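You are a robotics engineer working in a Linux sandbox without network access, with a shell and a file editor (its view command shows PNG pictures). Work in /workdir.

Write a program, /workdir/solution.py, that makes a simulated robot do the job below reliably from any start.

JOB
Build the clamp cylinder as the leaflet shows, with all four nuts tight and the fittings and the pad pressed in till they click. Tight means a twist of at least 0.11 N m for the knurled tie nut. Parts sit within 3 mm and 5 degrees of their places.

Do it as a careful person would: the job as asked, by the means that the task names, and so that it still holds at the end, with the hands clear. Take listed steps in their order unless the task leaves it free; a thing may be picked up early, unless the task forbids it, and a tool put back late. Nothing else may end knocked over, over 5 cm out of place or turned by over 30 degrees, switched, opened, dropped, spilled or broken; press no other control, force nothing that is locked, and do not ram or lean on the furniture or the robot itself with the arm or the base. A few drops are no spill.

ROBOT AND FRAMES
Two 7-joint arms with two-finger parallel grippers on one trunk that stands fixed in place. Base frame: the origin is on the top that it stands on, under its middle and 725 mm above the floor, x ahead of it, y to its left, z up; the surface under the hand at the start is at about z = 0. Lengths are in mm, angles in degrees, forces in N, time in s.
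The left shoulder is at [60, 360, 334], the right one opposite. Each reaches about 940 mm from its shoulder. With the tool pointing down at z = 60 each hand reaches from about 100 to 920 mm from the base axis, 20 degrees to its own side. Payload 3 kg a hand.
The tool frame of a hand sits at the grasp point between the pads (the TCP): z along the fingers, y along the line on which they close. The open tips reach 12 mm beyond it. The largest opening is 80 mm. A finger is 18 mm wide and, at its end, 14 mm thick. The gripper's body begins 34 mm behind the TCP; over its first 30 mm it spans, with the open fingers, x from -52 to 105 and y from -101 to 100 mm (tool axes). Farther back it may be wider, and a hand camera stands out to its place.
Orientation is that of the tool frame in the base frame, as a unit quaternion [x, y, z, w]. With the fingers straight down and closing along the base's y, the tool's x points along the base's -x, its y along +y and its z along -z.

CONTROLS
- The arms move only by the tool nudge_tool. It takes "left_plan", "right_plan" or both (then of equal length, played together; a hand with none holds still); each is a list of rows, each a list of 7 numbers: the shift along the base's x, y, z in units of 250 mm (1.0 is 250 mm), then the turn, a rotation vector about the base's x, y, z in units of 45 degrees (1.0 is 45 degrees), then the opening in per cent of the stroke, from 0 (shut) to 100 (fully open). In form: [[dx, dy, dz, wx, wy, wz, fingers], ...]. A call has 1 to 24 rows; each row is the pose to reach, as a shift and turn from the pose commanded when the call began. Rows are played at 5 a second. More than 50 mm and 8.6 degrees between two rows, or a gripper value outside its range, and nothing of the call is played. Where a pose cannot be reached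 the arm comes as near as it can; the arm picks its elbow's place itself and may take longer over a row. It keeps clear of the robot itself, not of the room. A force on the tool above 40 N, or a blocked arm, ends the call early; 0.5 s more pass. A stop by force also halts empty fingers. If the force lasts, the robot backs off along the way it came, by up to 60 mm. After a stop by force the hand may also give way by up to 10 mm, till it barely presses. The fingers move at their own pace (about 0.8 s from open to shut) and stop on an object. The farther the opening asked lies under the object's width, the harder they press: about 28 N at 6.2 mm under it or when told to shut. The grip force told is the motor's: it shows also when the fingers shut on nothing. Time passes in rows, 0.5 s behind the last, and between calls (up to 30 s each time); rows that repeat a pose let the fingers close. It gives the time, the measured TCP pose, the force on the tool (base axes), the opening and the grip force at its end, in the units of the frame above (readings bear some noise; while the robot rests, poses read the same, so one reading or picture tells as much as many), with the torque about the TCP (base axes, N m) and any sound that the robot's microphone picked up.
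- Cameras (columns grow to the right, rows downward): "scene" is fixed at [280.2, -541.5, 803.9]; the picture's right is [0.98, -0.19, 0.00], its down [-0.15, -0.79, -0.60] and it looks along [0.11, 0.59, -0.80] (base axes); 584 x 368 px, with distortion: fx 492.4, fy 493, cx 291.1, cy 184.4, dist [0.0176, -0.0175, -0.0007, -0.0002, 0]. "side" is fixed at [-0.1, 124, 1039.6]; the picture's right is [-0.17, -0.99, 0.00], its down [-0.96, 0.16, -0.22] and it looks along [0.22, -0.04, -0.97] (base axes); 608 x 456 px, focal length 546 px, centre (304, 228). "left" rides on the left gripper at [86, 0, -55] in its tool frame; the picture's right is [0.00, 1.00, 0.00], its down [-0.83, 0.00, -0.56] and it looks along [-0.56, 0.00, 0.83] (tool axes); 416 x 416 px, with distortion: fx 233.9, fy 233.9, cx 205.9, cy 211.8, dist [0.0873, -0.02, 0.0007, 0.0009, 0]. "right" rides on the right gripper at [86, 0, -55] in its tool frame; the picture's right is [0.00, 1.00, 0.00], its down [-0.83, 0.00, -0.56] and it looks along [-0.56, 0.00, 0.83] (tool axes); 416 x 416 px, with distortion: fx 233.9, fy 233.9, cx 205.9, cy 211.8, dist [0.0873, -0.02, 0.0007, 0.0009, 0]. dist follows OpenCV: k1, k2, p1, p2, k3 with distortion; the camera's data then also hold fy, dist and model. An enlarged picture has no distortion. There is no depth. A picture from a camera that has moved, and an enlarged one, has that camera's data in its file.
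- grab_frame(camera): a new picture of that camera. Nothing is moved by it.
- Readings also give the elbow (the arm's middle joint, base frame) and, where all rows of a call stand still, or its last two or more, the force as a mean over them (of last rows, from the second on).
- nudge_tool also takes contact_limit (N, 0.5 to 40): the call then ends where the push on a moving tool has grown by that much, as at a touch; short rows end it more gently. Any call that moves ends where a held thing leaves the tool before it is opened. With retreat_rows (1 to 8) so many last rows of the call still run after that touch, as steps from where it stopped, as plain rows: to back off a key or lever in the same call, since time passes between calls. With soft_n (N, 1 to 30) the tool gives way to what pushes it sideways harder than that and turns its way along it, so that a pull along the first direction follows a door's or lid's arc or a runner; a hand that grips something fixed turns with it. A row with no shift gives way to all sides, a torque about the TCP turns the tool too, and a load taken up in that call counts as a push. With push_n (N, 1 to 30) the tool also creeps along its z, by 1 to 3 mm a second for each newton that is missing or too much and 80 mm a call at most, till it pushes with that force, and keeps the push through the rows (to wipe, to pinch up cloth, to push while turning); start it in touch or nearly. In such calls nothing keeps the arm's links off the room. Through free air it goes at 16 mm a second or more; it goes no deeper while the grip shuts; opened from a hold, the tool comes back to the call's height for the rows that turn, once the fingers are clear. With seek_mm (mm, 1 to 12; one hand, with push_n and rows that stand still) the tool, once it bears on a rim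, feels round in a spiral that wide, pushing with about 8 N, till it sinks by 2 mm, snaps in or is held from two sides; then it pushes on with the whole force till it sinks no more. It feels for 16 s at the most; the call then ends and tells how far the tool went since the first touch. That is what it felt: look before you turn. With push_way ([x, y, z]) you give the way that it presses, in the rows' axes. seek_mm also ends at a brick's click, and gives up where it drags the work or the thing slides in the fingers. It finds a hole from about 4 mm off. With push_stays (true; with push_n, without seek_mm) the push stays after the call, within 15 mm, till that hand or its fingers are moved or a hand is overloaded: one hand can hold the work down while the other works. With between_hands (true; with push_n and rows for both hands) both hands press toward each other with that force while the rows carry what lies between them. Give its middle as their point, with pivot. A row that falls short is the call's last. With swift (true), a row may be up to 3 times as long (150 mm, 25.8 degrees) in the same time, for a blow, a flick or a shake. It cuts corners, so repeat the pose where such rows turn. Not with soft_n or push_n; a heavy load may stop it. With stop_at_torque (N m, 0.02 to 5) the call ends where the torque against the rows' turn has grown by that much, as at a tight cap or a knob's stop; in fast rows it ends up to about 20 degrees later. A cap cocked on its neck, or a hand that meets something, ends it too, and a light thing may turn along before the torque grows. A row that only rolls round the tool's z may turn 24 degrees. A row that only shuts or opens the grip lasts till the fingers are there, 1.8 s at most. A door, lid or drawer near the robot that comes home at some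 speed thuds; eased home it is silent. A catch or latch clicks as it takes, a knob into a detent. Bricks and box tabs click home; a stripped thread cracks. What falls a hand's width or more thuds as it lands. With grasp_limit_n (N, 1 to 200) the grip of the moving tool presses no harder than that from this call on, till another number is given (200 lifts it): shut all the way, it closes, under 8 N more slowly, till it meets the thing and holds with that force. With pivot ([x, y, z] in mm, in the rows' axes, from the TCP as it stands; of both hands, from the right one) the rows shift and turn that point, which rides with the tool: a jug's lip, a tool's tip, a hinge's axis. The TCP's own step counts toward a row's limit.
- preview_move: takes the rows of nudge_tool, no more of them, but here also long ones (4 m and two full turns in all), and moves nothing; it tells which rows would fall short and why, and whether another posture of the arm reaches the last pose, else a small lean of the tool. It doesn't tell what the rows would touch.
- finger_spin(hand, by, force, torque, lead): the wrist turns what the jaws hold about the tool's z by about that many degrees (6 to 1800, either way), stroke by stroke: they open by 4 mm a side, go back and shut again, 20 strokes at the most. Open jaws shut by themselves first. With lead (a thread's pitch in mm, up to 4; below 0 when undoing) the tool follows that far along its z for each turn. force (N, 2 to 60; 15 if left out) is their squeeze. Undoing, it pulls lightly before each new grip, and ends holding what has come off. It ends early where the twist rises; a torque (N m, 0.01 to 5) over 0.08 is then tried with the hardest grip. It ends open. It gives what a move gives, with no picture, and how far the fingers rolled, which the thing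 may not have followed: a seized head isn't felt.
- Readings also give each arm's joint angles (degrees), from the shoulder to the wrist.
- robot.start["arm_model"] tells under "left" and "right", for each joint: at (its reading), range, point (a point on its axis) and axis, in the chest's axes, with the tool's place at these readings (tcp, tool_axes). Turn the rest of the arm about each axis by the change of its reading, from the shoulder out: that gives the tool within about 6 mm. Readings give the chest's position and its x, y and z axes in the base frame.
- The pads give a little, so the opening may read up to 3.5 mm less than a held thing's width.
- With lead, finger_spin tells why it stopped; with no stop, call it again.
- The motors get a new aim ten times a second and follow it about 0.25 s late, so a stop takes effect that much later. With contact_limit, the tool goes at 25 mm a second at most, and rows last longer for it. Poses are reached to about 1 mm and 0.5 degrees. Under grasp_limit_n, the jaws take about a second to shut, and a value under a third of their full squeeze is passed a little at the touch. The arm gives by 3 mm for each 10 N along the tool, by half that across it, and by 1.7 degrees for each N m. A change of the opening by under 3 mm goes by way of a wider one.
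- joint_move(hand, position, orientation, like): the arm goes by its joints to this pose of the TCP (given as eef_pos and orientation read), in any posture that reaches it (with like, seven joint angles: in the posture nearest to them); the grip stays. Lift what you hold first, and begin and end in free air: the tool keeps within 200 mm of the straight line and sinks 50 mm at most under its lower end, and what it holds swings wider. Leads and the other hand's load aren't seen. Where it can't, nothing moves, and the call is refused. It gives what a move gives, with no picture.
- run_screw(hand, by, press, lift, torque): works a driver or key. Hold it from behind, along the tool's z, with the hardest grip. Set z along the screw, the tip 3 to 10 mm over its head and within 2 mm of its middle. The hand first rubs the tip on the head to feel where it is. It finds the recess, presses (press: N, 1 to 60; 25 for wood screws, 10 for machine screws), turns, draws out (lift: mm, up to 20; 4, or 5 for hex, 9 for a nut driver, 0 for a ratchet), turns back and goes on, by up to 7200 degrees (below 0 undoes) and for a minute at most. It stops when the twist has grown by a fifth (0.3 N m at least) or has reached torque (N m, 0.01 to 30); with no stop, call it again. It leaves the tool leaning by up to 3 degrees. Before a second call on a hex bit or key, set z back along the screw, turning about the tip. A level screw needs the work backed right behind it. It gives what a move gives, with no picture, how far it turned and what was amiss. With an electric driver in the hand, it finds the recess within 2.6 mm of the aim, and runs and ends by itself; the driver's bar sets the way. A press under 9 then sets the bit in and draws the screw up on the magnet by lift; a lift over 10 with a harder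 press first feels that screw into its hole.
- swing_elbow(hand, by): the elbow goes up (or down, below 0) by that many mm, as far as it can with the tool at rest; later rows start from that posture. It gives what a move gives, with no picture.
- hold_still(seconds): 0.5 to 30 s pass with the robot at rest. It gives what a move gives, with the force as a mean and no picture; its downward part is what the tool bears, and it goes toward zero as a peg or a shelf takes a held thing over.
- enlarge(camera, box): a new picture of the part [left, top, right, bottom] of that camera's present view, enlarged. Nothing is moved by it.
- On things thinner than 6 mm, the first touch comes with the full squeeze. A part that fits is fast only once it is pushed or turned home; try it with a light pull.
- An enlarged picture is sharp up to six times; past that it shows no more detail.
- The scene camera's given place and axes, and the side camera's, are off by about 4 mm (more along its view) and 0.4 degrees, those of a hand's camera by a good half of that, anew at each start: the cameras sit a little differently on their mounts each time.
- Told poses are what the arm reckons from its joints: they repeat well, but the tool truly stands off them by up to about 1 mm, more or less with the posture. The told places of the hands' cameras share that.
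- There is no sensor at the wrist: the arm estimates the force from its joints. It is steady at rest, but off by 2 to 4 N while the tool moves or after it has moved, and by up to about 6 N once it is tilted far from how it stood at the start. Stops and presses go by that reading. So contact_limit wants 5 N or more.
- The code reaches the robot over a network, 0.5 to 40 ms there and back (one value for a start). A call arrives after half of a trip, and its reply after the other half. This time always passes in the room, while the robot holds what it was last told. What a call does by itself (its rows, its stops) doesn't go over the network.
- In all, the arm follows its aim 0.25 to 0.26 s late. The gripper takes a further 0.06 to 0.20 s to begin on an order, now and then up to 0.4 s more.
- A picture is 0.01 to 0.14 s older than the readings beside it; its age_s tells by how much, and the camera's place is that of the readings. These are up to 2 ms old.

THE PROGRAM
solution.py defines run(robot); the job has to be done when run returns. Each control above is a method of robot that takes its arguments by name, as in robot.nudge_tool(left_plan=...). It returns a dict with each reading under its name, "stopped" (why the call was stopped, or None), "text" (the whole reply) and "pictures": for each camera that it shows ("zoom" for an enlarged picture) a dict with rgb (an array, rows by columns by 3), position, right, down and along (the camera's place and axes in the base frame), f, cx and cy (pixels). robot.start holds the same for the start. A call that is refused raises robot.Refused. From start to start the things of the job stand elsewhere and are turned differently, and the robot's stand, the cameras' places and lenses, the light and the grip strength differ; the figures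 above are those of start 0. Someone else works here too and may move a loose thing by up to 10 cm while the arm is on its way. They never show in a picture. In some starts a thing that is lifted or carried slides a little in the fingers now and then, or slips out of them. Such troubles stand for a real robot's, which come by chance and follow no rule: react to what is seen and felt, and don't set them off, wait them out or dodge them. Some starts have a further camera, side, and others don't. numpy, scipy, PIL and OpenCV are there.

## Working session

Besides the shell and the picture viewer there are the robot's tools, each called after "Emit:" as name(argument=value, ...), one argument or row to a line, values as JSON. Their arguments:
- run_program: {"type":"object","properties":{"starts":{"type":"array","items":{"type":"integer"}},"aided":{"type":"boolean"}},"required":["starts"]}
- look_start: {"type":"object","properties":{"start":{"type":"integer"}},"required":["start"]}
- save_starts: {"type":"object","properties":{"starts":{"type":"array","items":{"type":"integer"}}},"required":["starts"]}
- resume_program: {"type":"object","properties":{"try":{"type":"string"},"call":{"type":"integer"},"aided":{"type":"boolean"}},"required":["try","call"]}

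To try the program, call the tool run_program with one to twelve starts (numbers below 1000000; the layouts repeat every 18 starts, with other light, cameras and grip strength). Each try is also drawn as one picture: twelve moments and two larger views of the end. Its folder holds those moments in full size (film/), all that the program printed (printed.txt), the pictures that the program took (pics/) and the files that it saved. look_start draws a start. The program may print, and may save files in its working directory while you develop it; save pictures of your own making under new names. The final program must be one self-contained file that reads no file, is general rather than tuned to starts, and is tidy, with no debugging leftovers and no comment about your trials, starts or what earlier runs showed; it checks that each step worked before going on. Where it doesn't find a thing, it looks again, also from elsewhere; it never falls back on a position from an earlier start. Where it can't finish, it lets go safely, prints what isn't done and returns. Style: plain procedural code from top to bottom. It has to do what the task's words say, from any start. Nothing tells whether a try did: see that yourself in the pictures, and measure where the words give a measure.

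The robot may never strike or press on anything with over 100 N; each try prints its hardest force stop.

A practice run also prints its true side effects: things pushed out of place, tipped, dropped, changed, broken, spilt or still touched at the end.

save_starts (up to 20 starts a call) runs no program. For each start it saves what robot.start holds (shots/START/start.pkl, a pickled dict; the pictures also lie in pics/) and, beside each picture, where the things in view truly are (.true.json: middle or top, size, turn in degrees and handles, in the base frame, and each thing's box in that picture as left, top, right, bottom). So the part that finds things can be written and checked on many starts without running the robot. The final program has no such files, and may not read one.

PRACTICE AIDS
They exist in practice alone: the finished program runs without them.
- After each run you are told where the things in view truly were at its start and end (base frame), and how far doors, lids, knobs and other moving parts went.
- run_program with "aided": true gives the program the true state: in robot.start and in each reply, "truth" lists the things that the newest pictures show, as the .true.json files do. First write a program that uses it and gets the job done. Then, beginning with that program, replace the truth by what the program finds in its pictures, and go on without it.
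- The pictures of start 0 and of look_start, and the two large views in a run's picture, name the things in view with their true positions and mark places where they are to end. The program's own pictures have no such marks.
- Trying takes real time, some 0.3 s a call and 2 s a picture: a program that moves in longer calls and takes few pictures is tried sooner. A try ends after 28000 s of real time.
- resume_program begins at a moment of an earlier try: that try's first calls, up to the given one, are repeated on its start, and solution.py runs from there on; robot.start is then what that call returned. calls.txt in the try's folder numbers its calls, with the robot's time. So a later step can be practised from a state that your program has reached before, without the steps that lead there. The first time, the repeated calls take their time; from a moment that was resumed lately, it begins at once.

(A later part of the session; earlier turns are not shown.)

```bash
cd /workdir && sed -n 1000,1480p solution.py
```

```text
    def room(poses):
        free = np.minimum(gaps(shape, poses, others + guarded_zones(cell)), lowest(shape, poses))
        if held:
            free = np.minimum(free, gaps(SHAPES[held["kind"]], np.asarray(poses) @ held["pose"], others))
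        postures, spare = postures_for(cell["arm"][hand], poses)
        return np.minimum(free, np.where(spare > -20, room_for_arm(cell, hand, postures, others[1:]), -1))

    def wanted(poses):
        """Less room will do near the ends of the way."""
        steps = np.array([[step_between(end, pose) for end in (start, goal)] for pose in poses])
        return np.minimum((at_ends - 1 + 0.15 * length(steps[..., [0, 1, 3, 4, 5]])).min(axis=1), 20)

    at_ends = np.minimum(room([start, goal]), 6)
    unseen = max([0] + [corners(shape_of(cell, kind))[:, 2].max() for kind in SHAPES if is_missing(cell, kind)])
    heights = [height for height in CRUISING_HEIGHTS if height > unseen + 30 + (height_of(held["kind"]) if held else 0)]
    best, least_lack = None, 15
    for poses in ways(cell["arm"][hand], start, goal, heights):
        samples = poses + [displaced(a, step_between(a, b) / 2) for a, b in zip([start] + poses, poses)]
        free = room(samples)
        lack = (wanted(samples) - free).max()
        if lack < least_lack - 1 and free.min() > min(at_ends.min() - 1, 3):
            best, least_lack = poses, lack
        if least_lack < 1:
            break
    return best


def follow(cell, hand, poses):
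    """Plays poses as rows; False if the robot was stopped."""
    while poses:
        start = tool_pose(cell, hand)
        poses = straight(start, poses[0], 44)[:-1] + poses
        if play(cell, hand, [step_between(start, pose) for pose in poses[:24]])["stopped"]:
            return False
        poses = poses[24:]
    return True


def is_at(cell, hand, pose, within=3.0):
    step = step_between(tool_pose(cell, hand), pose)
    return length(step[:3]) < within and length(step[3:]) < within / 2


def straighten_arm(cell, hand, goal, posture=None):
    """Brings the arm to a pose nearby in a posture, by default that with the elbow upright, if it is in another."""
    posture = postures_for(cell["arm"][hand], [goal])[0][0] if posture is None else posture
    if not is_at(cell, hand, goal, ARRIVED) or abs(joints(cell, hand) - posture).max() > 25:
        try:
            call(cell, "joint_move", hand=hand, position=goal[:3, 3].tolist(), like=posture.tolist(),
                 orientation=Rotation.from_matrix(goal[:3, :3]).as_quat().tolist())
        except Setback:
            elbows = arm_at(cell["arm"][hand], np.array([joints(cell, hand), posture]))[1][:, 3, 2]
            if elbows[1] > elbows[0] + 5:
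                call(cell, "swing_elbow", hand=hand, by=float(elbows[1] - elbows[0]))


def travel(cell, hand, goal, posture=None):
    """Takes a hand to a pose in free air."""
    if is_at(cell, hand, goal, ARRIVED):
        return
    if is_parked(cell, hand):
        straighten_arm(cell, hand, tool_pose(cell, hand))
    poses = route(cell, hand, goal)
    if poses and not follow(cell, hand, poses):
        raise Setback("the hand was stopped on its way")
    if poses and is_at(cell, hand, goal, 80):
        straighten_arm(cell, hand, goal, posture)
    if not is_at(cell, hand, goal, ARRIVED):
        cell["unreached"].append((hand, goal))
        raise Setback("the hand has no way to its goal")


def move_to(cell, hand, goal, pace=20.0, **options):
    """A short straight move."""
    return nudge(cell, hand, step_between(tool_pose(cell, hand), goal), pace, **options)


def come_down(cell, hand, goal):
    """Moves over a goal nearby, then straight down to it."""
    start = tool_pose(cell, hand)
    above = at_height(goal, start[2, 3])
    if not follow(cell, hand, straight(start, above, 20) + straight(above, goal, 15)):
        raise Setback("the hand was stopped on its way down")


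def parking_pose(cell, hand):
    return arm_at(cell["arm"][hand], PARKED[None])[0][0]


def is_parked(cell, hand):
    return is_at(cell, hand, parking_pose(cell, hand), ARRIVED)


def take_over(cell, hand):
    """Gets the other arm out of this hand's way, with the narrow side of its shoulder toward the table."""
    travel(cell, other_hand(hand), parking_pose(cell, other_hand(hand)), PARKED)


# ---------------------------------------------------------------- choosing a grasp

GRIPS = {  # height of the fingertips over the part's bottom, its width there, the hardest squeeze
    "foot": (101, 65.1, 200), "gasket": (0.4, 49.0, 3), "barrel": (46, 45.8, 200), "piston": (81, 11.6, 200),
    "buffer ring": (2, 27.9, 10), "head": (7, 58.0, 200), "bush": (13.5, 24.8, 200), "nut": (2.5, 15.4, 200),
    "red fitting": (14, 14.9, 200), "blue fitting": (14, 14.9, 200), "pad": (5, 25.9, 200),
}
FINGER_ROOM = 12.0
ASKEW = 30.0  # a small part on its side that is gripped this far askew turns straight in the fingers


def grasp(kind, tilt, aside=0.0):
    """The tool's pose in a part's frame, tilted from the part's axis and set aside from it toward the wrist."""
    slant = np.radians(tilt)
    height = GRIPS[kind][0] + 4 + 3 * abs(np.cos(slant)) + 5 * abs(np.sin(slant))
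    if abs(tilt) > 100:
        height = height_of(kind) - 15
    return shift(np.sign(tilt) * aside, 0, height) @ pointing_down(0, tilt) @ shift(z=-5)


def span(kind, hold):
    """How wide a part is between the fingers in a grasp."""
    return abs(hold[2, 1]) * height_of(kind) + length(hold[:2, 1]) * GRIPS[kind][1]


def grasps(kind, pose):
    """Grasps that may suit a part as it rests, each with what speaks against it, the best first."""
    (depth, thickness, _), height = GRIPS[kind], height_of(kind)
    if lean(pose) < 45 or lean(pose) > 135 and kind in RINGS:
        holds = [(grasp(kind, tilt), abs(tilt) / 5 + (tilt / 25) ** 2 + 2 * (tilt < 0))
                 for tilt in (0, 12, -12, 24, -21, -28, 33, 42, 48, 56)]
        holds += [(shift(z=rise) @ grasp(kind, tilt, aside), 18 + aside ** 2 / 2)
                  for tilt, rise in ((-30.5, 0), (51.5, 2.5)) for aside in (1.5, 4, 6, 8)
                  if depth + rise + aside * np.tan(np.radians(abs(tilt))) < height - 3]
        if kind == "gasket" and pose[2, 3] > 6:
            holds = [(shift(z=rise) @ hold, cost + extra) for hold, cost in holds for rise, extra in ((-3, 0), (0.6, 30))]
    elif lean(pose) < 135:
        aside = 12 if kind == "head" else max(0, 13 - thickness / 2)
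        rises = {"piston": (-50, -35), "barrel": (-16, 0)}.get(kind, (0, 0.42 * (height - depth)))
        holds = [(shift(z=rise) @ grasp(kind, tilt, aside * (abs(tilt) != 90)), abs(tilt) / 20 + extra)
                 for tilt in (-26, -41, -44, -51, -70, 70, -90, 90, 110, 131) for rise, extra in zip(rises, (0, 6))]
        if kind != "head" and height + FINGER_ROOM < OPEN:
            holds += [(shift(max(0, 14 - thickness / 2), aside, height / 2) @ turn(y=-90) @ turn(z=spin), 25 + abs(aside))
                      for aside in (0, 5, -5) for spin in (90, -90)]
    else:
        holds = [(grasp(kind, -131, 12 if kind == "head" else 5), 0), (grasp(kind, 180), 0)]
    sites = [(shift(), 0)]
    if 45 < lean(pose) < 135 and height < 35:
        sites += [(shift(z=height / 2) @ turn(x=askew) @ shift(z=-height / 2), 50) for askew in (ASKEW, -ASKEW)]
    if kind == "head":
        sites = [(shift(x, y) @ turn(z=90 * (y != 0) + flip), abs(x) / 4 + abs(y) / 1.5)
                 for x, y in ((0, 0), (16, 0), (-16, 0), (0, 23), (0, -23)) for flip in (0, 180)]
    if kind == "foot":
        sites = [(turn(z=spin), 0) for spin in (45, 135, 225, 315)]
    holds = [(site @ hold, cost + extra) for hold, cost in holds for site, extra in sites]
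    return sorted(((hold, cost) for hold, cost in holds
                   if gaps(hand_shape(span(kind, hold) + FINGER_ROOM), [hold], [(SHAPES[kind], shift())])[0] > 1),
                  key=lambda pair: pair[1])


def alike(kind, pose):
    """The poses that a part's symmetry makes equal to this one, as far as they keep its y axis level."""
    if not SHAPES[kind][0]["round"]:
        return [pose]
    level = np.degrees(np.arctan2(pose[2, 1], pose[2, 0]))
    spins = range(0, 360, 10) if abs(pose[2, 2]) > 0.7 else (level, level + 180)
    flips = [shift(), end_for_end(kind)] if kind in RINGS else [shift()]
    return [pose @ turn(z=spin) @ flip for spin in spins for flip in flips]


def awkwardness(cell, hands, tools, opening, others, margin, rise=80):
    """For each hand: what speaks against each tool pose, endless where it will not do, and the postures.

    The hand has to keep margin from other things, there and on its way up by rise.
    """
    tools, shape = np.array(tools), hand_shape(opening)
    raised = shift(z=rise) @ tools
    fit = (tools[:, 2, 2] < -0.4) & (lowest(shape, tools) > 1)
    tightness, result = np.zeros(len(tools)), {}
    for height in np.unique(rise * np.array([0, 0.05, 0.35, 0.67, 1])):
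        if fit.any():
            free = gaps(shape, shift(z=height) @ tools[fit], others)
            tightness[fit] += (35 if height else 10) * (1 / np.maximum(free, 1) - 1 / AMPLE)
            fit[fit] = free > margin
    for hand in hands:
        cost, postures = np.full(len(tools), np.inf), np.zeros((len(tools), 7))
        if fit.any():
            parked, both = arm_obstacles(cell, other_hand(hand), PARKED), np.vstack([tools[fit], raised[fit]])
            angles, spare = postures_for(cell["arm"][hand], both)
            room = np.minimum(room_for_arm(cell, hand, angles, others[1:] + parked), gaps(shape, both, parked))
            leeway, from_post = gaps(shape, both, guarded_zones(cell)), room_for_arm(cell, hand, angles, others[:1])
            strain = 50 / np.maximum(spare, 3) + 100 / np.maximum(room, 8) + np.maximum(abs(angles[:, 4]) - 50, 0) / 8
            strain += 3 * np.maximum(12 - leeway, 0) + 15 * np.maximum(2 - leeway, 0) + 0.4 * np.maximum(35 - from_post, 0)
            strain[(spare < 3) | (room < 8) | (leeway < -4) | (from_post < -25)] = np.inf
            cost[fit] = strain.reshape(2, -1).max(axis=0) + tightness[fit]
            postures[fit] = angles[:fit.sum()]
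        for failed in (pose for whose, pose in cell["unreached"] if whose == hand):
            apart = length(np.array([step_between(failed, tool) for tool in tools]) * [1, 1, 0, 1, 1, 1])
            cost += 40 * (apart < 28) + 30 * (apart < 2)
        result[hand] = cost, postures
    return result


def neighbours(cell, thing):
    """What the hand has to keep clear of at a thing. It may come nearer to what the thing lies on."""
    level = lowest(SHAPES[thing["kind"]], [thing["pose"]])[0] + 1
    return [([moved([solid], [0, 0, -2.0 * (pose[2, 3] + solid["middle"][2] + solid["half"][2] < level)])[0]
              for solid in shape], pose) for shape, pose in surroundings(cell, thing)]


def can_be_gripped(cell, kind, pose, others, margin):
    poses = np.array(alike(kind, pose))
    return any(cost.min() < 55 for hold, _ in grasps(kind, pose) for cost, _ in
               awkwardness(cell, HANDS, poses @ hold, span(kind, hold) + FINGER_ROOM, others, margin).values())


def plan_transfer(cell, thing, goals):
    """The best hand and grasp to take a thing to one of the goal poses, or None."""
    kind, others = thing["kind"], neighbours(cell, thing)
    starts, goals = np.array(alike(kind, thing["pose"])), np.array(goals)
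    best = {"cost": np.inf}
    for hold, cost in grasps(kind, thing["pose"]):
        if cost + 5 > best["cost"]:
            break
        opening = span(kind, hold) + FINGER_ROOM
        picks = awkwardness(cell, HANDS, starts @ hold, opening, others, 2.5)
        hands = [hand for hand in HANDS if cost + picks[hand][0].min() < best["cost"]]
        places = awkwardness(cell, hands, goals @ hold, opening, others, 1.0) if hands else {}
        for hand in hands:
            (pick, first), (place, second) = picks[hand], places[hand]
            when_shut = gaps(finger_shape(span(kind, hold))[:2], starts @ hold, others)
            pick = pick + np.where(when_shut > 1, 12 / np.maximum(when_shut, 1), np.inf)
            total = (pick + abs(first - joints(cell, hand)).max(axis=1) / 80)[:, None] + place
            total += cost + 3 * is_parked(cell, hand) + abs(first[:, None] - second).max(axis=2) / 80
            i, j = np.unravel_index(total.argmin(), total.shape)
            if total[i, j] < best["cost"]:
                best = {"cost": total[i, j], "hand": hand, "hold": hold, "start": starts[i], "goal": goals[j]}
    return best if "hand" in best else None


def best_goal(cell, hand, goals):
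    """Of several poses for the part in a hand, the index of the one that is easiest to reach, or None."""
    held = cell["held"][hand]
    tools = [pose @ inverse(held["pose"]) for pose in goals]
    opening = span(held["kind"], inverse(held["pose"])) + FINGER_ROOM
    cost, postures = awkwardness(cell, [hand], tools, opening, surroundings(cell), 0.3)[hand]
    cost += abs(postures - joints(cell, hand)).max(axis=1) / 80
    return cost.argmin() if np.isfinite(cost).any() else None


def free_places(cell, kind, slant, *left_out):
    """Poses for setting a part down at a slant where there is much room and both hands reach."""
    spots = np.array([(x, y, 10.0) for x in range(220, 461, 30) for y in range(-210, 211, 30)])
    room = np.min([distance_to(shape, pose, spots) for shape, pose in surroundings(cell, *left_out)], axis=0)
    for other, spot in cell["last seen"].items():
        if is_missing(cell, other):
            room = np.minimum(room, length(spots[:, :2] - spot[:2]) - 80)
    merit, chosen = np.minimum(room, 110) - 0.15 * abs(spots[:, 1]), []
    for spot in spots[np.argsort(-merit)][:np.sum(merit > merit.max() - 45)]:
        if all(length(spot - other) > 80 for other in chosen):
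            chosen.append(spot)
    poses = alike(kind, on_table(kind, slant)) if 45 < slant < 135 else [on_table(kind, slant)]
    return [shift(*spot[:2]) @ turn(z=yaw) @ pose for spot in chosen[:5] for yaw in range(0, 360, 20) for pose in poses]


# ---------------------------------------------------------------- searching

LOOKOUTS = [("left", 470, 300, 390, 0, 34), ("right", 470, -200, 390, 0, 34), ("right", 560, -20, 380, 0, 12),
            ("right", 330, -30, 260, 0, 25), ("left", 370, 470, 330, 0, 25), ("right", 520, -330, 330, -30, 5),
            ("left", 330, 170, 260, -40, 10), ("right", 380, -150, 240, 60, 5)]


def look_over(cell, spot):
    """Takes the better placed hand to where its camera looks down on a spot, and returns that hand."""
    angles = np.array(list(itertools.product(range(0, 360, 15), (18, 0, -20))))
    tools = [shift(*spot[:2]) @ pointing_down(*pair) @ shift(*-apply(CAMERA, [0, 0, 280])) for pair in angles]
    choices = []
    for hand, (cost, postures) in awkwardness(cell, HANDS, tools, OPEN, surroundings(cell), 10, 0).items():
        cost += abs(postures - joints(cell, hand)).max(axis=1) / 20 + 10 * is_parked(cell, hand) - angles[:, 1]
        choices.append((cost.min() + 100 * bool(cell["held"][hand]), hand, cost.argmin()))
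    cost, hand, index = min(choices)
    if np.isinf(cost):
        raise Setback("no hand can look there")
    take_over(cell, hand)
    travel(cell, hand, tools[index])
    return hand


def go_to_lookout(cell, lookout):
    hand, x, y, z, yaw, tilt = lookout
    if length(tool_pose(cell, other_hand(hand))[:2, 3] - [x, y]) < 450 or cell["built"]:
        take_over(cell, hand)
    travel(cell, hand, shift(x, y, z) @ pointing_down(yaw, tilt))
    return hand


def search(cell, found, wanted=None):
    """Looks where the wanted kind was last seen, over the whole table and all round the foot, till found() holds."""
    stations = [(look_over, cell["last seen"][wanted])] if wanted in cell["last seen"] else []
    stations += [(go_to_lookout, lookout) for lookout in LOOKOUTS]
    stations += [(look_over, spot) for foot in things_of(cell, "foot")
                 for spot in apply(foot["pose"], [(0, 90, 0), (120, 0, 0), (0, -90, 0), (-120, 0, 0)])]
    for go, station in stations:
        if found():
            return True
        try:
            scan(cell, go(cell, station), wanted=wanted)
        except Setback:
            continue
    return found()


def find(cell, kind):
    """The best seen thing of a kind. If one of that kind is missing, it is searched for first."""
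    def found():
        return sum(thing["support"] > CLEARLY_SEEN for thing in things_of(cell, kind)) >= loose_count(cell, kind)

    if is_missing(cell, kind):
        search(cell, found, kind)
    if not things_of(cell, kind):
        raise NotDone(f"the {kind} is nowhere to be seen")
    return things_of(cell, kind)[0]


# ---------------------------------------------------------------- taking and putting down

SLANTS = (0, 6, 12, 90, 101)  # from these a part settles upright or on its side when it is let go


def look_at_part(cell, hand, kind, pose, margin=6):
    return look_at(cell, hand, apply(pose, corners(SHAPES[kind])), margin)


def open_fingers(cell, hand, opening):
    cell["held"][hand] = None
    set_fingers(cell, hand, opening, grasp_limit_n=200)


def busy_hand(cell):
    return next((hand for hand in HANDS if cell["held"][hand]), None)


def has_slipped(cell, hand):
    return width(cell, hand) < cell["held"][hand]["width"] - 6


def check_grip(cell, hand):
    """Looks at the held part and takes note of how far it has sunk or tipped between the pads since the first look."""
    held, tool = cell["held"][hand], tool_pose(cell, hand)
    if has_slipped(cell, hand):
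        raise Setback("the part has slipped out of the fingers")
    shape, before = SHAPES[held["kind"]], held.get("seems", held["pose"])
    view = look_at_part(cell, hand, held["kind"], tool @ held["pose"], 9)
    view, fingers = dict(view, camera=cell["mount"][hand]), [(view["hand"][0][0], shift())]
    sinking, level = np.array([-tool[2, :3] * [1, 0, 1], np.zeros(3)]), tool[:2, :3]
    freedom = np.zeros((6, 6))
    freedom[:3, 0], freedom[:3, 1:3] = 2 * sinking[0], 0.6 * level.T
    freedom[:, 3] = step_between(before, turn(y=3) @ before)
    if "seems" not in held:
        held["seems"], held["support"] = fit_shape(view, shape, before, 2.5, freedom, fingers, level)
        return
    seems, borne_out = fit_shape(view, shape, before, 0, freedom, fingers)
    if borne_out < 0.85 * held["support"]:
        fits = [fit_shape(view, shape, turn(y=tilt) @ before, 10, freedom, fingers, sinking) for tilt in range(-18, 19, 6)]
        seems = max(fits + [(seems, borne_out + 0.08)], key=lambda fit: fit[1])[0]
    slide, edges = seems @ inverse(before), outline(shape, before, eye_of(view), fingers)
    pixels, across = edge_pixels(view, edges)
    change = abs(((project(view, apply(slide, edges[:, :3])) - pixels) * across).sum(axis=1))
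    if change.sum() > 0.45 * len(change) * pixels_per_mm(view, before[:3, 3]):
        held.update(pose=slide @ held["pose"], seems=seems)


def close_in(cell, thing, plan):
    """Brings open fingers round a part, looking at it on the way; returns the part's pose."""
    hand, hold, pose, kind = plan["hand"], plan["hold"], plan["start"], thing["kind"]
    take_over(cell, hand)
    cell["opening"][hand] = span(kind, hold) + FINGER_ROOM
    travel(cell, hand, shift(z=80) @ pose @ hold)
    scan(cell, hand, pose[:3, 3])
    if all(other is not thing for other in cell["things"]):
        raise Setback("the part is no longer where it was seen")
    if kind == "gasket":
        view = look_at(cell, hand, pose[:3, 3], 48)
        find_rest(cell, view, project(view, pose[:3, 3]))
    shape, others, views = SHAPES[kind], neighbours(cell, thing), []
    over = apply(pose, corners(shape))[:, 2].max() + 8 - lowest(finger_shape(0), [pose @ hold])[0]
    for height, reach in ((over, 12), (0, 5)):
        view = look_at_part(cell, hand, kind, pose, reach)
        pose, borne_out = fit_shape(view, shape, pose, reach, (20, 20, 0, 0, 0, 5), view["hand"] + others)
        views.append(view)
        pose = thing["pose"] = fit_in_views(views, shape, pose, (3, 3, 0, 0, 0, 3), others)
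        if height:
            check_heading(cell, hand, thing)
        if borne_out < (0.85 * WELL_SEEN if has_its_colour(view, kind, pose) else 0.65):
            cell["mistaken"].append((kind, plan["start"][:3, 3]))
            forget(cell, thing)
            scan(cell, hand, pose[:3, 3], kind)
            raise Setback("the part is no longer where it was seen")
        if not np.allclose(pose, thing["pose"]):
            raise Setback("the part lies the other way round")
        if shape[0]["round"] and abs(pose[2, 2]) > 0.7:
            pose[:3, :3] = plan["start"][:3, :3]
        if gaps(hand_shape(cell["opening"][hand]) + finger_shape(span(kind, hold))[:2], [pose @ hold], others)[0] < 0.5:
            raise Setback("something is in the hand's way")
        if height:
            come_down(cell, hand, shift(z=height) @ pose @ hold)
        else:
            move_to(cell, hand, pose @ hold, 5, contact_limit=8)
        if not is_at(cell, hand, shift(z=height) @ pose @ hold, ARRIVED if height else 3):
            cell["unreached"].append((hand, pose @ hold))
            raise Setback("the fingers do not get to the part")
    return pose


def take_hold(cell, thing, plan):
    hand, kind = plan["hand"], thing["kind"]
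    pose = close_in(cell, thing, plan)
    set_fingers(cell, hand, 0, 2, grasp_limit_n=GRIPS[kind][2])
    forget(cell, thing)
    least = height_of(kind) if abs(plan["hold"][2, 1]) > 0.7 else GRIPS[kind][1]
    if not least - 4 < width(cell, hand) < span(kind, plan["hold"]) + 1.2:
        cell["unreached"].append((hand, pose @ plan["hold"]))
        open_fingers(cell, hand, span(kind, plan["hold"]) + FINGER_ROOM)
        raise Setback("the fingers did not close on the part")
    gripped = inverse(tool_pose(cell, hand)) @ pose
    gripped[1, 3] -= apply(gripped, [0, 0, height_of(kind) / 2])[1]
    cell["held"][hand] = {"kind": kind, "pose": gripped, "width": width(cell, hand), "tries": 0}
    cell["things"] = [other for other in cell["things"] if loose_count(cell, other["kind"])]


def pick_up(cell, thing, plan):
    take_hold(cell, thing, plan)
    check_grip(cell, plan["hand"])
    if nudge(cell, plan["hand"], [0, 0, 30], 10)["stopped"]:
        raise Setback("the part did not come up with the hand")


def leave_on_table(cell, hand):
    """Lets the held part go and looks how it has come to rest."""
    held = cell["held"][hand]
    spot = cell["last seen"][held["kind"]] = (tool_pose(cell, hand) @ held["pose"])[:3, 3]
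    open_fingers(cell, hand, held["width"] + FINGER_ROOM)
    nudge(cell, hand, [0, 0, 70], 12)
    scan(cell, hand, spot)


def put_down(cell, hand, goal):
    """Sets the held part on the table at a pose, if a look shows that place free."""
    held = cell["held"][hand]
    travel(cell, hand, shift(z=80) @ goal @ inverse(held["pose"]))
    scan(cell, hand, goal[:3, 3])
    check_grip(cell, hand)
    tool = shift(z=0.3 - lowest(SHAPES[held["kind"]], [goal])[0]) @ goal @ inverse(held["pose"])
    tool = shift(z=max(0, 2 - lowest(hand_shape(OPEN), [tool])[0])) @ tool
    if min(gaps(shape, [pose], surroundings(cell))[0]
           for shape, pose in ((hand_shape(held["width"]), tool), (SHAPES[held["kind"]], goal))) < 0:
        raise Setback("the place for setting the part down is not free")
    come_down(cell, hand, shift(z=25) @ tool)
    move_to(cell, hand, shift(z=-0.3) @ tool, 2.5, contact_limit=6)
    leave_on_table(cell, hand)


def give_back(cell, hand):
    """Sets the held part down at a free place, as near to upright as its grasp allows."""
    for drop, slant in itertools.product((4, 16), SLANTS + (180,)):
        places = shift(z=drop) @ free_places(cell, cell["held"][hand]["kind"], slant)
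        index = best_goal(cell, hand, places)
        if index is not None:
            put_down(cell, hand, places[index])
            return
    raise Setback("there is no place to set the part down")


def can_be_stood_up(cell, thing, poses):
    """For each pose of a part on its side, whether a hand gets at it from its top end."""
    depth, thickness, _ = GRIPS[thing["kind"]]
    tools = [shift(*apply(pose, [0, 0, depth + 12])[:2], 18) @ pointing_down(np.degrees(np.arctan2(*pose[1::-1, 2])), 48)
             for pose in poses]
    costs = awkwardness(cell, HANDS, tools, thickness + FINGER_ROOM, surroundings(cell, thing), 12)
    return np.min([cost for cost, _ in costs.values()], axis=0) < 45


def make_handy(cell, thing):
```

```bash
cd /workdir && sed -n 1480,1982p solution.py
```

```text
def make_handy(cell, thing):
    """Takes a part that cannot go straight to its seat to a free place, if possible a quarter turn nearer to upright.

    If no hand gets at it, its nearest neighbour is taken out of the way.
    """
    now = lean(thing["pose"])
    loose = [(length((other["pose"] - thing["pose"])[:2, 3]), other) for other in cell["things"]
             if other["kind"] not in ("leaflet", *STANDS)]
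    moves = [(thing, slant) for slant in SLANTS if now - 135 < slant < now - 45]
    moves += [(other, round(lean(other["pose"]))) for apart, other in sorted(loose, key=lambda pair: pair[0]) if apart < 100]
    for part, slant in moves:
        places = free_places(cell, part["kind"], slant, part)
        handy = list(itertools.compress(places, can_be_stood_up(cell, part, places))) if 45 < slant < 135 else []
        plan = handy and plan_transfer(cell, part, handy) or plan_transfer(cell, part, places)
        if plan:
            pick_up(cell, part, plan)
            put_down(cell, plan["hand"], plan["goal"])
            return
    forget(cell, thing)
    raise Setback("no hand can take the part where it lies")


# ---------------------------------------------------------------- the leaflet's steps

def leaflet_step(kind, at, entry, guide, slack, let_go=None, clicks=False):
    """A part and its seat on the foot.

    It first meets its guide at the height entry. Within slack of its seat nothing is left on which it could catch.
    """
    return {"kind": kind, "at": np.array(at, float), "entry": entry, "guide": guide, "slack": slack,
            "let go": let_go or at[2], "clicks": clicks}


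STACK = [leaflet_step("gasket", (0, 0, 30), 119, "foot", 3, let_go=95),
         leaflet_step("barrel", (0, 0, 34), 119, "foot", 2.2),
         leaflet_step("piston", (0, 0, 40), 119, "barrel", 8),
         leaflet_step("buffer ring", (0, 0, 56), 140, "piston", 3, let_go=115),
         leaflet_step("head", (0, 0, 90), 140, "foot", 1.8),
         leaflet_step("bush", (0, 0, 98), 140, "piston", 5)]
NUTS = [leaflet_step("nut", (*rod, 116), 119, "foot", 1.1) for rod in TIE_RODS]
CLICKED = [leaflet_step("red fitting", (-PORT, 0, 20), 30, "foot", 6, clicks=True),
           leaflet_step("blue fitting", (PORT, 0, 100), 110, "head", 6, clicks=True),
           leaflet_step("pad", (0, 0, 130), 140, "piston", 6, clicks=True)]
STEPS = STACK + NUTS + CLICKED
HEAD_TOP = 110.0
ENOUGH_OF_FOOT = 0.45
DOWN = [0, 0, -1]


def locate_foot(cell, hand, views, reach):
    """Adds a picture of the foot to views and brings the foot's pose up to date."""
    foot, shape, freedom = find(cell, "foot"), shape_of(cell, "foot"), (20, 20, 1, 0, 0, 20)
    view = look_at(cell, hand, apply(foot["pose"], corners(shape)), reach)
    covers = view["hand"] + view["load"]
    fits = [fit_shape(view, shape, foot["pose"], reach, freedom, covers)]
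    if fits[0][1] < CLEARLY_SEEN:
        guesses = search_pose(view, shape, [foot["pose"] @ turn(z=yaw) for yaw in range(-8, 9, 2)], reach, covers)
        fits.append(fit_shape(view, shape, guesses[0][0], 2, freedom, covers))
    pose, borne_out = max(fits, key=lambda fit: fit[1])
    if borne_out < WELL_SEEN:
        forget(cell, foot)
        scan(cell, hand, pose[:3, 3])
        raise Setback("the foot is no longer where it was seen")
    views.append(view)
    foot["pose"] = fit_in_views(views, shape, pose, (3, 3, 2, 0, 0, 2))
    return foot["pose"]


def foot_in_sight(cell, hand, tool):
    """The share of the foot's edges that, at a tool pose, the hand's camera sees past the held part."""
    held, view = cell["held"][hand], whole_view(cell, hand, tool)
    points = outline(shape_of(cell, "foot"), find(cell, "foot")["pose"], eye_of(view))[:, :3]
    covers = [(finger_shape(held["width"]), tool), (SHAPES[held["kind"]], tool @ held["pose"])]
    return np.mean(in_sight(points, eye_of(view), covers) & in_frame(view, project(view, points)))


def vantage_near(cell, hand, tool):
    """A tool pose, or one beside it if the held part hides too much of the foot there."""
    if foot_in_sight(cell, hand, tool) > ENOUGH_OF_FOOT:
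        return tool
    beside = [shift(*apply(turn(z=heading(tool) + angle), [aside, 0, 0])) @ tool
              for aside in (70, 110) for angle in range(0, 360, 45)]
    costs = awkwardness(cell, [hand], beside, cell["held"][hand]["width"], surroundings(cell), 15, 0)[hand][0]
    merits = [foot_in_sight(cell, hand, pose) - (cost + length((pose - tool)[:, 3])) / 300
              for pose, cost in zip(beside, costs)]
    return beside[np.argmax(merits)] if max(merits) > 0 else tool


def line_up(cell, hand, step):
    """Holds the part just over its guide; returns the pose of its seat."""
    kind, held, views = step["kind"], cell["held"][hand], []
    seats = alike(kind, shift(*step["at"]))
    foot = find(cell, "foot")["pose"]
    take_over(cell, hand)
    index = best_goal(cell, hand, [shift(z=step["let go"] - step["at"][2] + 1) @ foot @ pose for pose in seats])
    if index is None:
        raise Setback("the part cannot be set in with this grasp")
    seat, over = seats[index], step["entry"] - step["at"][2]
    vantage = vantage_near(cell, hand, at_height(shift(z=over + 50) @ foot @ seat @ inverse(held["pose"]), 175))
    travel(cell, hand, vantage)
    if foot_in_sight(cell, hand, vantage) > ENOUGH_OF_FOOT:
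        foot = locate_foot(cell, hand, views, 15)
    check_grip(cell, hand)
    come_down(cell, hand, shift(z=over + 8) @ foot @ seat @ inverse(held["pose"]))
    if foot_in_sight(cell, hand, tool_pose(cell, hand)) > ENOUGH_OF_FOOT:
        foot = locate_foot(cell, hand, views, 3)
    seat = foot @ seat
    for guide in cell["built"]:
        if guide["kind"] == step["guide"]:
            rest = [(SHAPES[part["kind"]], foot @ shift(*part["at"])) for part in cell["built"] if part is not guide]
            meant = foot @ shift(*guide["at"])
            found = fit_in_views(views, SHAPES[guide["kind"]], meant, (0.7, 0.7, 0, 0, 0, 0.7),
                                 rest + [(SHAPES["foot"], foot)])
            seat[:3, 3] = apply(found @ inverse(meant), seat[:3, 3])
    move_to(cell, hand, shift(z=over + 5) @ seat @ inverse(held["pose"]), 5)
    return seat


def height_over(cell, hand, seat):
    return (tool_pose(cell, hand) @ cell["held"][hand]["pose"])[2, 3] - seat[2, 3]


def has_clicked(cell):
    return cell["heard"].rfind("snap") > cell["heard"].rfind("pop")


def lower(cell, hand, seat, height, slack):
    """Lowers the held part to a height over its seat. Where it catches, it is pushed, then felt into its way."""
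    aim, stuck = (seat @ inverse(cell["held"][hand]["pose"]))[:2, 3], 0
    for _ in range(9):
        while not stuck and height_over(cell, hand, seat) > height + 1.0 and not has_clicked(cell):
            before = height_over(cell, hand, seat)
            step = [*aim - tool_pose(cell, hand)[:2, 3], -min(before - height + (height == 0), 70)]
            if nudge(cell, hand, step, 3, contact_limit=6)["stopped"] or height_over(cell, hand, seat) > before - 0.5:
                break
        if has_slipped(cell, hand):
            raise Setback("the part has slipped out of the fingers")
        before = height_over(cell, hand, seat)
        if before < height + slack or has_clicked(cell):
            return
        feeling = ({}, {"seek_mm": 3}, {"seek_mm": 6})[stuck]
        found = play(cell, hand, [np.zeros(3)] * 3, push_n=9, push_way=DOWN, **feeling)["stopped"]
        if found and height_over(cell, hand, seat) < height + slack + 2:
            return
        aim = tool_pose(cell, hand)[:2, 3]
        stuck = 0 if height_over(cell, hand, seat) < before - 1.5 else stuck + 1
        if stuck > 2:
            break
    raise Setback("the part does not go in")


def press_home(cell, hand):
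    for push, feeling in ((14, {}), (22, {"seek_mm": 3}), (30, {"seek_mm": 5})):
        if not has_clicked(cell):
            play(cell, hand, [np.zeros(3)] * 5, push_n=push, push_way=DOWN, **feeling)
    if not has_clicked(cell):
        raise Setback("the part does not click")


def free_fall(cell, hand, step, seat):
    """How far over its seat a part has to be let go, because the hand cannot follow it further."""
    heights = np.arange(step["let go"] - step["at"][2], -0.1, -1.0)
    tools = [shift(z=height) @ seat @ inverse(cell["held"][hand]["pose"]) for height in heights]
    blocked = gaps(hand_shape(width(cell, hand) + 3), tools, surroundings(cell)) < 3.5
    return heights[blocked.argmax()] if blocked.any() else 0.0


def set_in(cell, hand, step):
    """Takes the held part to its seat and lets it go there."""
    seat = line_up(cell, hand, step)
    cell["heard"] = ""
    try:
        lower(cell, hand, seat, free_fall(cell, hand, step, seat), step["slack"])
        if step["clicks"]:
            press_home(cell, hand)
    except Setback:
        nudge(cell, hand, [0, 0, step["entry"] - step["at"][2] + 10 - height_over(cell, hand, seat)], 6)
        raise
    open_fingers(cell, hand, GRIPS[step["kind"]][1] + FINGER_ROOM)
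    nudge(cell, hand, [0, 0, max(45, 170 - tool_pose(cell, hand)[2, 3])], 15)


def is_seated(cell, hand, step):
    """Whether a picture shows the part in its seat, from where the hand is or else from straight above."""
    for second_look in (False, True):
        try:
            if second_look:
                hand = look_over(cell, apply(find(cell, "foot")["pose"], step["at"]))
            seat = locate_foot(cell, hand, [], 8) @ shift(*step["at"])
        except Setback:
            continue
        view = look_at_part(cell, hand, step["kind"], seat, 12)
        covers = view["hand"] + surroundings(cell)
        if fit_shape(view, SHAPES[step["kind"]], seat, 1, (1, 1, 0.3, 0, 0, 2), covers)[1] > 0.8 * WELL_SEEN:
            return True
    return False


def fetch(cell, step):
    """Takes up the part for a step, in a grasp that suits its seat."""
    for _ in range(6):
        foot, thing = find(cell, "foot"), find(cell, step["kind"])
        seats = alike(step["kind"], foot["pose"] @ shift(*step["at"][:2], step["let go"]))
        plan = lean(thing["pose"]) < 45 and plan_transfer(cell, thing, seats)
        if plan:
            pick_up(cell, thing, plan)
            return
        make_handy(cell, thing)
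    raise Setback("no grasp suits both the part and its seat")


def add_part(cell, step):
    """Fetches a part, unless a hand still holds it, sets it in and looks whether it sits."""
    kind = step["kind"]
    find(cell, "foot")
    for hand, held in cell["held"].items():
        if held and (held["tries"] >= 2 or held["kind"] != kind):
            give_back(cell, hand)
    if not busy_hand(cell):
        fetch(cell, step)
    hand = busy_hand(cell)
    cell["held"][hand]["tries"] += 1
    set_in(cell, hand, step)
    cell["built"].append(dict(step))
    if not is_seated(cell, hand, step):
        part = cell["built"].pop()
        if search(cell, lambda: not is_missing(cell, kind)):
            raise Setback("the part has not stayed in its seat")
        print(f"The {kind} was felt to go in, but could not be made out in its seat.")
        cell["built"].append(part)


# ---------------------------------------------------------------- the nuts

TIGHT, TWIST_NOISE = 0.11, 0.06
CLEAR_OF_NUT, LIGHT_ON_NUT = 20.0, 12.5


def rolled(axis, height, angle):
    """The tool's pose at a height over the head, turned anticlockwise from above by an angle."""
    return axis @ shift(z=-height) @ turn(z=-angle)


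def plan_turning(cell, nut):
    """How to turn a nut: the hand, its pose at the nut's bottom in the middle of a stroke, and half a stroke."""
    foot = find(cell, "foot")["pose"]
    spot = apply(foot, [*nut["at"][:2], HEAD_TOP])
    outward = heading(foot) + np.degrees(np.arctan2(nut["at"][1], nut["at"][0]))
    angles, best = np.arange(-46, 47, 11.5), {"cost": np.inf}
    for slant, facing, hand in itertools.product((0, 3, -3, 6, -6), (180, 0), HANDS):
        away = spot[:2] - cell["arm"][hand]["point"][0, :2]
        leaning = turn(*slant * np.array([away[1], -away[0]]) / length(away))
        axis = shift(*spot) @ shift(z=13) @ leaning @ shift(z=-13) @ pointing_down(outward + facing)
        fixed = 2 * abs(slant) + 4 * (facing == 0) + 3 * is_parked(cell, hand)
        if fixed + 4 > best["cost"]:
            continue
        stroke = [rolled(axis, 24, angle) for angle in angles]
        others = surroundings(cell, find(cell, "foot"))
        costs, postures = awkwardness(cell, [hand], stroke, CLEAR_OF_NUT, others, 4, 50)[hand]
        for i, j in itertools.combinations(range(len(angles)), 2):
            cost = fixed + costs[i:j + 1].max() + 16 * (8 / (j - i) - 1)
            if j - i > 2 and cost < best["cost"] and np.ptp(postures[i:j + 1, 6]) < 180:
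                best = {"cost": cost, "hand": hand, "nut": nut, "half": (angles[j] - angles[i]) / 2, "idle twists": [],
                        "axis": rolled(axis, 0, (angles[i] + angles[j]) / 2), "bias": (angles[i] + angles[j]) / 2}
    return best if "hand" in best else None


def go_to_nut(cell, nut):
    """Brings open fingers round a nut; returns the plan for turning it."""
    plan = plan_turning(cell, nut)
    if plan is None:
        raise NotDone("no hand can turn a nut where the foot stands")
    hand, views = plan["hand"], []
    take_over(cell, hand)
    cell["opening"][hand] = CLEAR_OF_NUT + 2
    on_foot = inverse(find(cell, "foot")["pose"]) @ plan["axis"]
    travel(cell, hand, rolled(plan["axis"], 74, 0))
    for height, reach in ((40, 15), (24, 3)):
        plan["axis"] = locate_foot(cell, hand, views, reach) @ on_foot
        move_to(cell, hand, rolled(plan["axis"], height, 0), 12)
    return plan


def centre_on_nut(cell, plan):
    """Shifts the plan's axis onto the nut, across the camera's view; returns the nut's gap to the head."""
    nut, across = plan["nut"], tool_pose(cell, plan["hand"])[:3, 1]
    pose = shift(*apply(plan["axis"], [0, 0, -13])) @ shift(z=nut["at"][2] - HEAD_TOP - 13)
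    view = look_at_part(cell, plan["hand"], "nut", pose, 7)
    freedom = np.zeros((6, 6))
    freedom[:3, 0], freedom[2, 1] = 3 * across, 3
    found, borne_out = fit_shape(view, SHAPES["nut"], pose, 4, freedom, view["hand"], np.array([across, [0, 0, 1]]))
    if borne_out > 0.8 * WELL_SEEN:
        step = found[:3, 3] - pose[:3, 3]
        plan["axis"] = shift(*step[:2]) @ plan["axis"]
        nut["at"] = nut["at"] + [0, 0, step[2]]
    elif not has_its_colour(view, "nut", pose):
        cell["built"].pop()
        raise Setback("the nut has come off its rod")
    return nut["at"][2] - HEAD_TOP


def roll_through(cell, plan, height, stops, pace=23.5):
    """Centres the hand on the plan's axis, then rolls it to each stop, a pair of an angle and an opening."""
    hand, now = plan["hand"], tool_pose(cell, plan["hand"])
    angle = step_between(plan["axis"], now)[5]
    rows = [row(step_between(now, rolled(plan["axis"], height, angle)), cell["opening"][hand])]
    for goal, opening in stops:
        for angle in np.linspace(angle, goal, int(abs(goal - angle) / pace) + 2)[1:]:
            rows.append(row(step_between(now, rolled(plan["axis"], height, angle)), opening))
    cell["opening"][hand] = stops[-1][1]
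    if call(cell, "nudge_tool", **{hand + "_plan": rows})["stopped"]:
        raise Setback("the hand was stopped while it turned a nut")


def run_down(cell, plan):
    """Turns a nut with a light grip till it is down on the head, looking at it from either end of the stroke."""
    half, seen, turned = plan["half"], [], 0
    back, forth = [(half, CLEAR_OF_NUT)], [(-half, LIGHT_ON_NUT)]
    repeats = (22 // int(2 * half / 23.5 + 1) - 1) // 2
    roll_through(cell, plan, 23, back)
    for count in range(30):
        seen.append(centre_on_nut(cell, plan))
        plan["idle twists"].append(twist(cell, plan["hand"]))
        if count > 3 and turned > 1.15 * 360 * seen[0] and seen[-1] < 2 and seen[-3] - seen[-1] < 0.6:
            return
        if count % 2:
            roll_through(cell, plan, 22.5, (back + forth) * repeats + back)
        else:
            roll_through(cell, plan, 22.5, (forth + back) * repeats + forth + [(-half, CLEAR_OF_NUT)])
        turned += (2 * repeats + 1) * half
    raise Setback("the nut does not go down")


def tighten(cell, plan):
    """Turns a nut with the hardest grip till three strokes running have met more than the asked twist."""
    hand, half, met = plan["hand"], min(plan["half"], 22), 0
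    middle = np.clip(-plan["bias"], half - plan["half"], plan["half"] - half)
    new_grip = [(middle + half, CLEAR_OF_NUT), (middle + half, 0)]
    stroke_end = [(middle - half, 0), (middle - half, CLEAR_OF_NUT)]
    roll_through(cell, plan, 23, new_grip[:1])
    centre_on_nut(cell, plan)
    for count in range(20):
        roll_through(cell, plan, 17, stroke_end * (count > 0) + new_grip, 15)
        limit = np.mean(plan["idle twists"]) + TWIST_NOISE + TIGHT - twist(cell, hand)
        stroke = move_to(cell, hand, rolled(plan["axis"], 17, middle - half), stop_at_torque=max(float(limit), 0.02))
        met = met + 1 if stroke["stopped"] else 0
        if met == 3:
            break
    else:
        print("A nut is down on the head and turned with the hardest grip, but its twist could not be felt.")
    roll_through(cell, plan, 17, stroke_end, 15)
    plan["nut"]["at"] = np.array([*plan["nut"]["at"][:2], HEAD_TOP])
    nudge(cell, hand, [0, 0, 45], 12)


# ---------------------------------------------------------------- the foot

def is_workable(cell, pose):
    """Whether the hands could do every step with the foot at a pose."""
    loose = [thing for thing in cell["things"] if thing["kind"] != "foot"]
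    foot = {"kind": "foot", "pose": pose, "support": 1.0}
    early = dict(cell, things=loose + [foot], built=STACK)
    late = dict(early, things=[thing for thing in loose if thing["kind"] not in GRIPS] + [foot])
    nearby = [thing for thing in loose if thing["kind"] in GRIPS and length((thing["pose"] - pose)[:2, 3]) < 250]
    return (all(can_be_gripped(late, step["kind"], pose @ shift(*step["at"]), surroundings(late), 3) for step in CLICKED)
            and all(plan_turning(late, nut) for nut in NUTS)
            and all(can_be_gripped(early, thing["kind"], thing["pose"], surroundings(early, thing), 3)
                    for thing in nearby))


def better_places(cell, foot):
    """Poses to which the foot can slide, first those that lie near and leave room round it and before its port."""
    poses = np.array([shift(x, y) @ turn(z=heading(foot["pose"]) + yaw) for x in range(200, 581, 20)
                      for y in range(-240, 341, 20) for yaw in range(-100, 101, 25)])
    fixed = surroundings(dict(cell, things=things_of(cell, "leaflet")))
    spots = poses[:, None, :3, 3] + np.array([[0, 0, 120], [-130, 0, 90]]) @ poses[:, :3, :3].transpose(0, 2, 1)
    room = np.min([distance_to(shape, at, spots) for shape, at in fixed], axis=0)
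    steps = np.array([step_between(foot["pose"], pose) for pose in poses])
    merit = np.minimum(room - [220, 130], 0).sum(axis=1) - 0.4 * length(steps[:, :2]) - 0.4 * abs(steps[:, 5])
    chosen, plate, others = [foot["pose"]], SHAPES["foot"][:1], surroundings(cell, foot)
    for pose in poses[np.argsort(-merit)]:
        if all(length(step_between(other, pose)) > 35 for other in chosen) and gaps(plate, [pose], others)[0] > 15:
            if gaps(plate, straight(foot["pose"], pose, 12), others).min() > 6:
                chosen.append(pose)
                yield pose


def plan_slide(cell, foot, goal):
    """A hand and grasp that can go with the foot all the way to a goal, or None."""
    plan = plan_transfer(cell, foot, [goal])
    if plan:
        hand, tools = plan["hand"], np.array([foot["pose"], *straight(foot["pose"], goal, 15)]) @ plan["hold"]
        cost, postures = awkwardness(cell, [hand], tools, OPEN, surroundings(cell, foot), 2.5, 0)[hand]
        if np.isfinite(cost).all() and abs(np.diff(postures, axis=0)).max() < 25:
            return plan
    return None


def slide_foot(cell, foot, plan):
    """The foot is too heavy to be carried safely, so the hand just takes its weight and slides it."""
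    hand = plan["hand"]
    take_hold(cell, foot, plan)
    step = step_between(tool_pose(cell, hand), plan["goal"] @ inverse(cell["held"][hand]["pose"])) * [1, 1, 0, 0, 0, 1]
    nudge(cell, hand, [0, 0, 5], 2)
    stopped = play(cell, hand, [step * share for share in np.sin(np.linspace(0, np.pi / 2, 24)) ** 2])["stopped"]
    nudge(cell, hand, [0, 0, -5], 2)
    leave_on_table(cell, hand)
    if stopped:
        raise Setback("the foot did not slide all the way")


def place_foot(cell):
    """Leaves the foot where it stands, unless it is too cramped there."""
    foot = find(cell, "foot")
    if not is_workable(cell, foot["pose"]):
        for pose in itertools.islice(better_places(cell, foot), 25):
            plan = is_workable(cell, pose) and plan_slide(cell, foot, pose)
            if plan:
                slide_foot(cell, foot, plan)
                return


# ---------------------------------------------------------------- the job

def get_ready(cell):
    """Lifts both hands over all that stands on the table, checks their cameras and finds the parts."""
    for hand in HANDS:
        nudge(cell, hand, [0, 0, 390 - tool_pose(cell, hand)[2, 3]], 45)
    lookouts = sorted(LOOKOUTS[:2], key=lambda lookout: abs(tool_pose(cell, lookout[0])[1, 3]))
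    for hand, x, y, z, yaw, tilt in lookouts:
        travel(cell, hand, shift(x, y, z) @ pointing_down(yaw, tilt))
        calibrate_camera(cell, hand)
    search(cell, lambda: not any(is_missing(cell, kind) for kind in SHAPES))


def do_step(cell, number):
    if len(cell["built"]) == number:
        add_part(cell, STEPS[number])
    if STEPS[number]["kind"] == "nut":
        plan = go_to_nut(cell, cell["built"][number])
        run_down(cell, plan)
        tighten(cell, plan)


def recover(cell):
    """Opens fingers that hold no part and lifts the hands clear."""
    for hand in HANDS:
        if cell["held"][hand] and has_slipped(cell, hand):
            kind, cell["held"][hand] = cell["held"][hand]["kind"], None
            cell["last seen"][kind] = (cell["last seen"][kind] + tool_pose(cell, hand)[:3, 3]) / 2
        if not cell["held"][hand] and cell["opening"][hand] < CLEAR_OF_NUT:
            open_fingers(cell, hand, max(width(cell, hand) + FINGER_ROOM, CLEAR_OF_NUT))
        height = tool_pose(cell, hand)[2, 3]
        if height < 165:
            nudge(cell, hand, [0, 0, max(45, 100 - height)], 15)


def keep_trying(cell, tries, action, *arguments):
    """Runs an action, and after a setback again from its beginning."""
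    for tries_left in reversed(range(tries)):
        try:
            return action(cell, *arguments)
        except Setback as setback:
            recover(cell)
            if not tries_left:
                raise NotDone(str(setback)) from setback


def stand_back(cell):
    """Sets down what is still held and takes both hands away from the work."""
    hand = busy_hand(cell)
    if hand:
        try:
            give_back(cell, hand)
        except Setback:
            for _ in range(5):
                if nudge(cell, hand, [0, 0, -90], 4, contact_limit=6)["stopped"]:
                    break
            open_fingers(cell, hand, OPEN)
    recover(cell)
    for hand in HANDS:
        take_over(cell, hand)


def run(robot):
    cell = {"robot": robot, "reading": robot.start, "heard": "", "lens": robot.start["pictures"],
            "arm": {hand: read_arm(robot.start, hand) for hand in HANDS},
            "mount": dict.fromkeys(HANDS, CAMERA), "opening": dict.fromkeys(HANDS, OPEN),
            "held": dict.fromkeys(HANDS), "table colour": {}, "things": [], "last seen": {}, "mistaken": [],
            "built": [], "unreached": []}
    number = 0
    try:
        keep_trying(cell, 3, get_ready)
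        with contextlib.suppress(NotDone):
            keep_trying(cell, 4, place_foot)
        for number in range(len(STEPS)):
            keep_trying(cell, 25, do_step, number)
    except (NotDone, Setback) as trouble:
        print(f"Not done: {', '.join(step['kind'] for step in STEPS[number:])} ({trouble}).")
    try:
        stand_back(cell)
    except Setback as trouble:
        print(f"The hands are not parked: {trouble}.")
```

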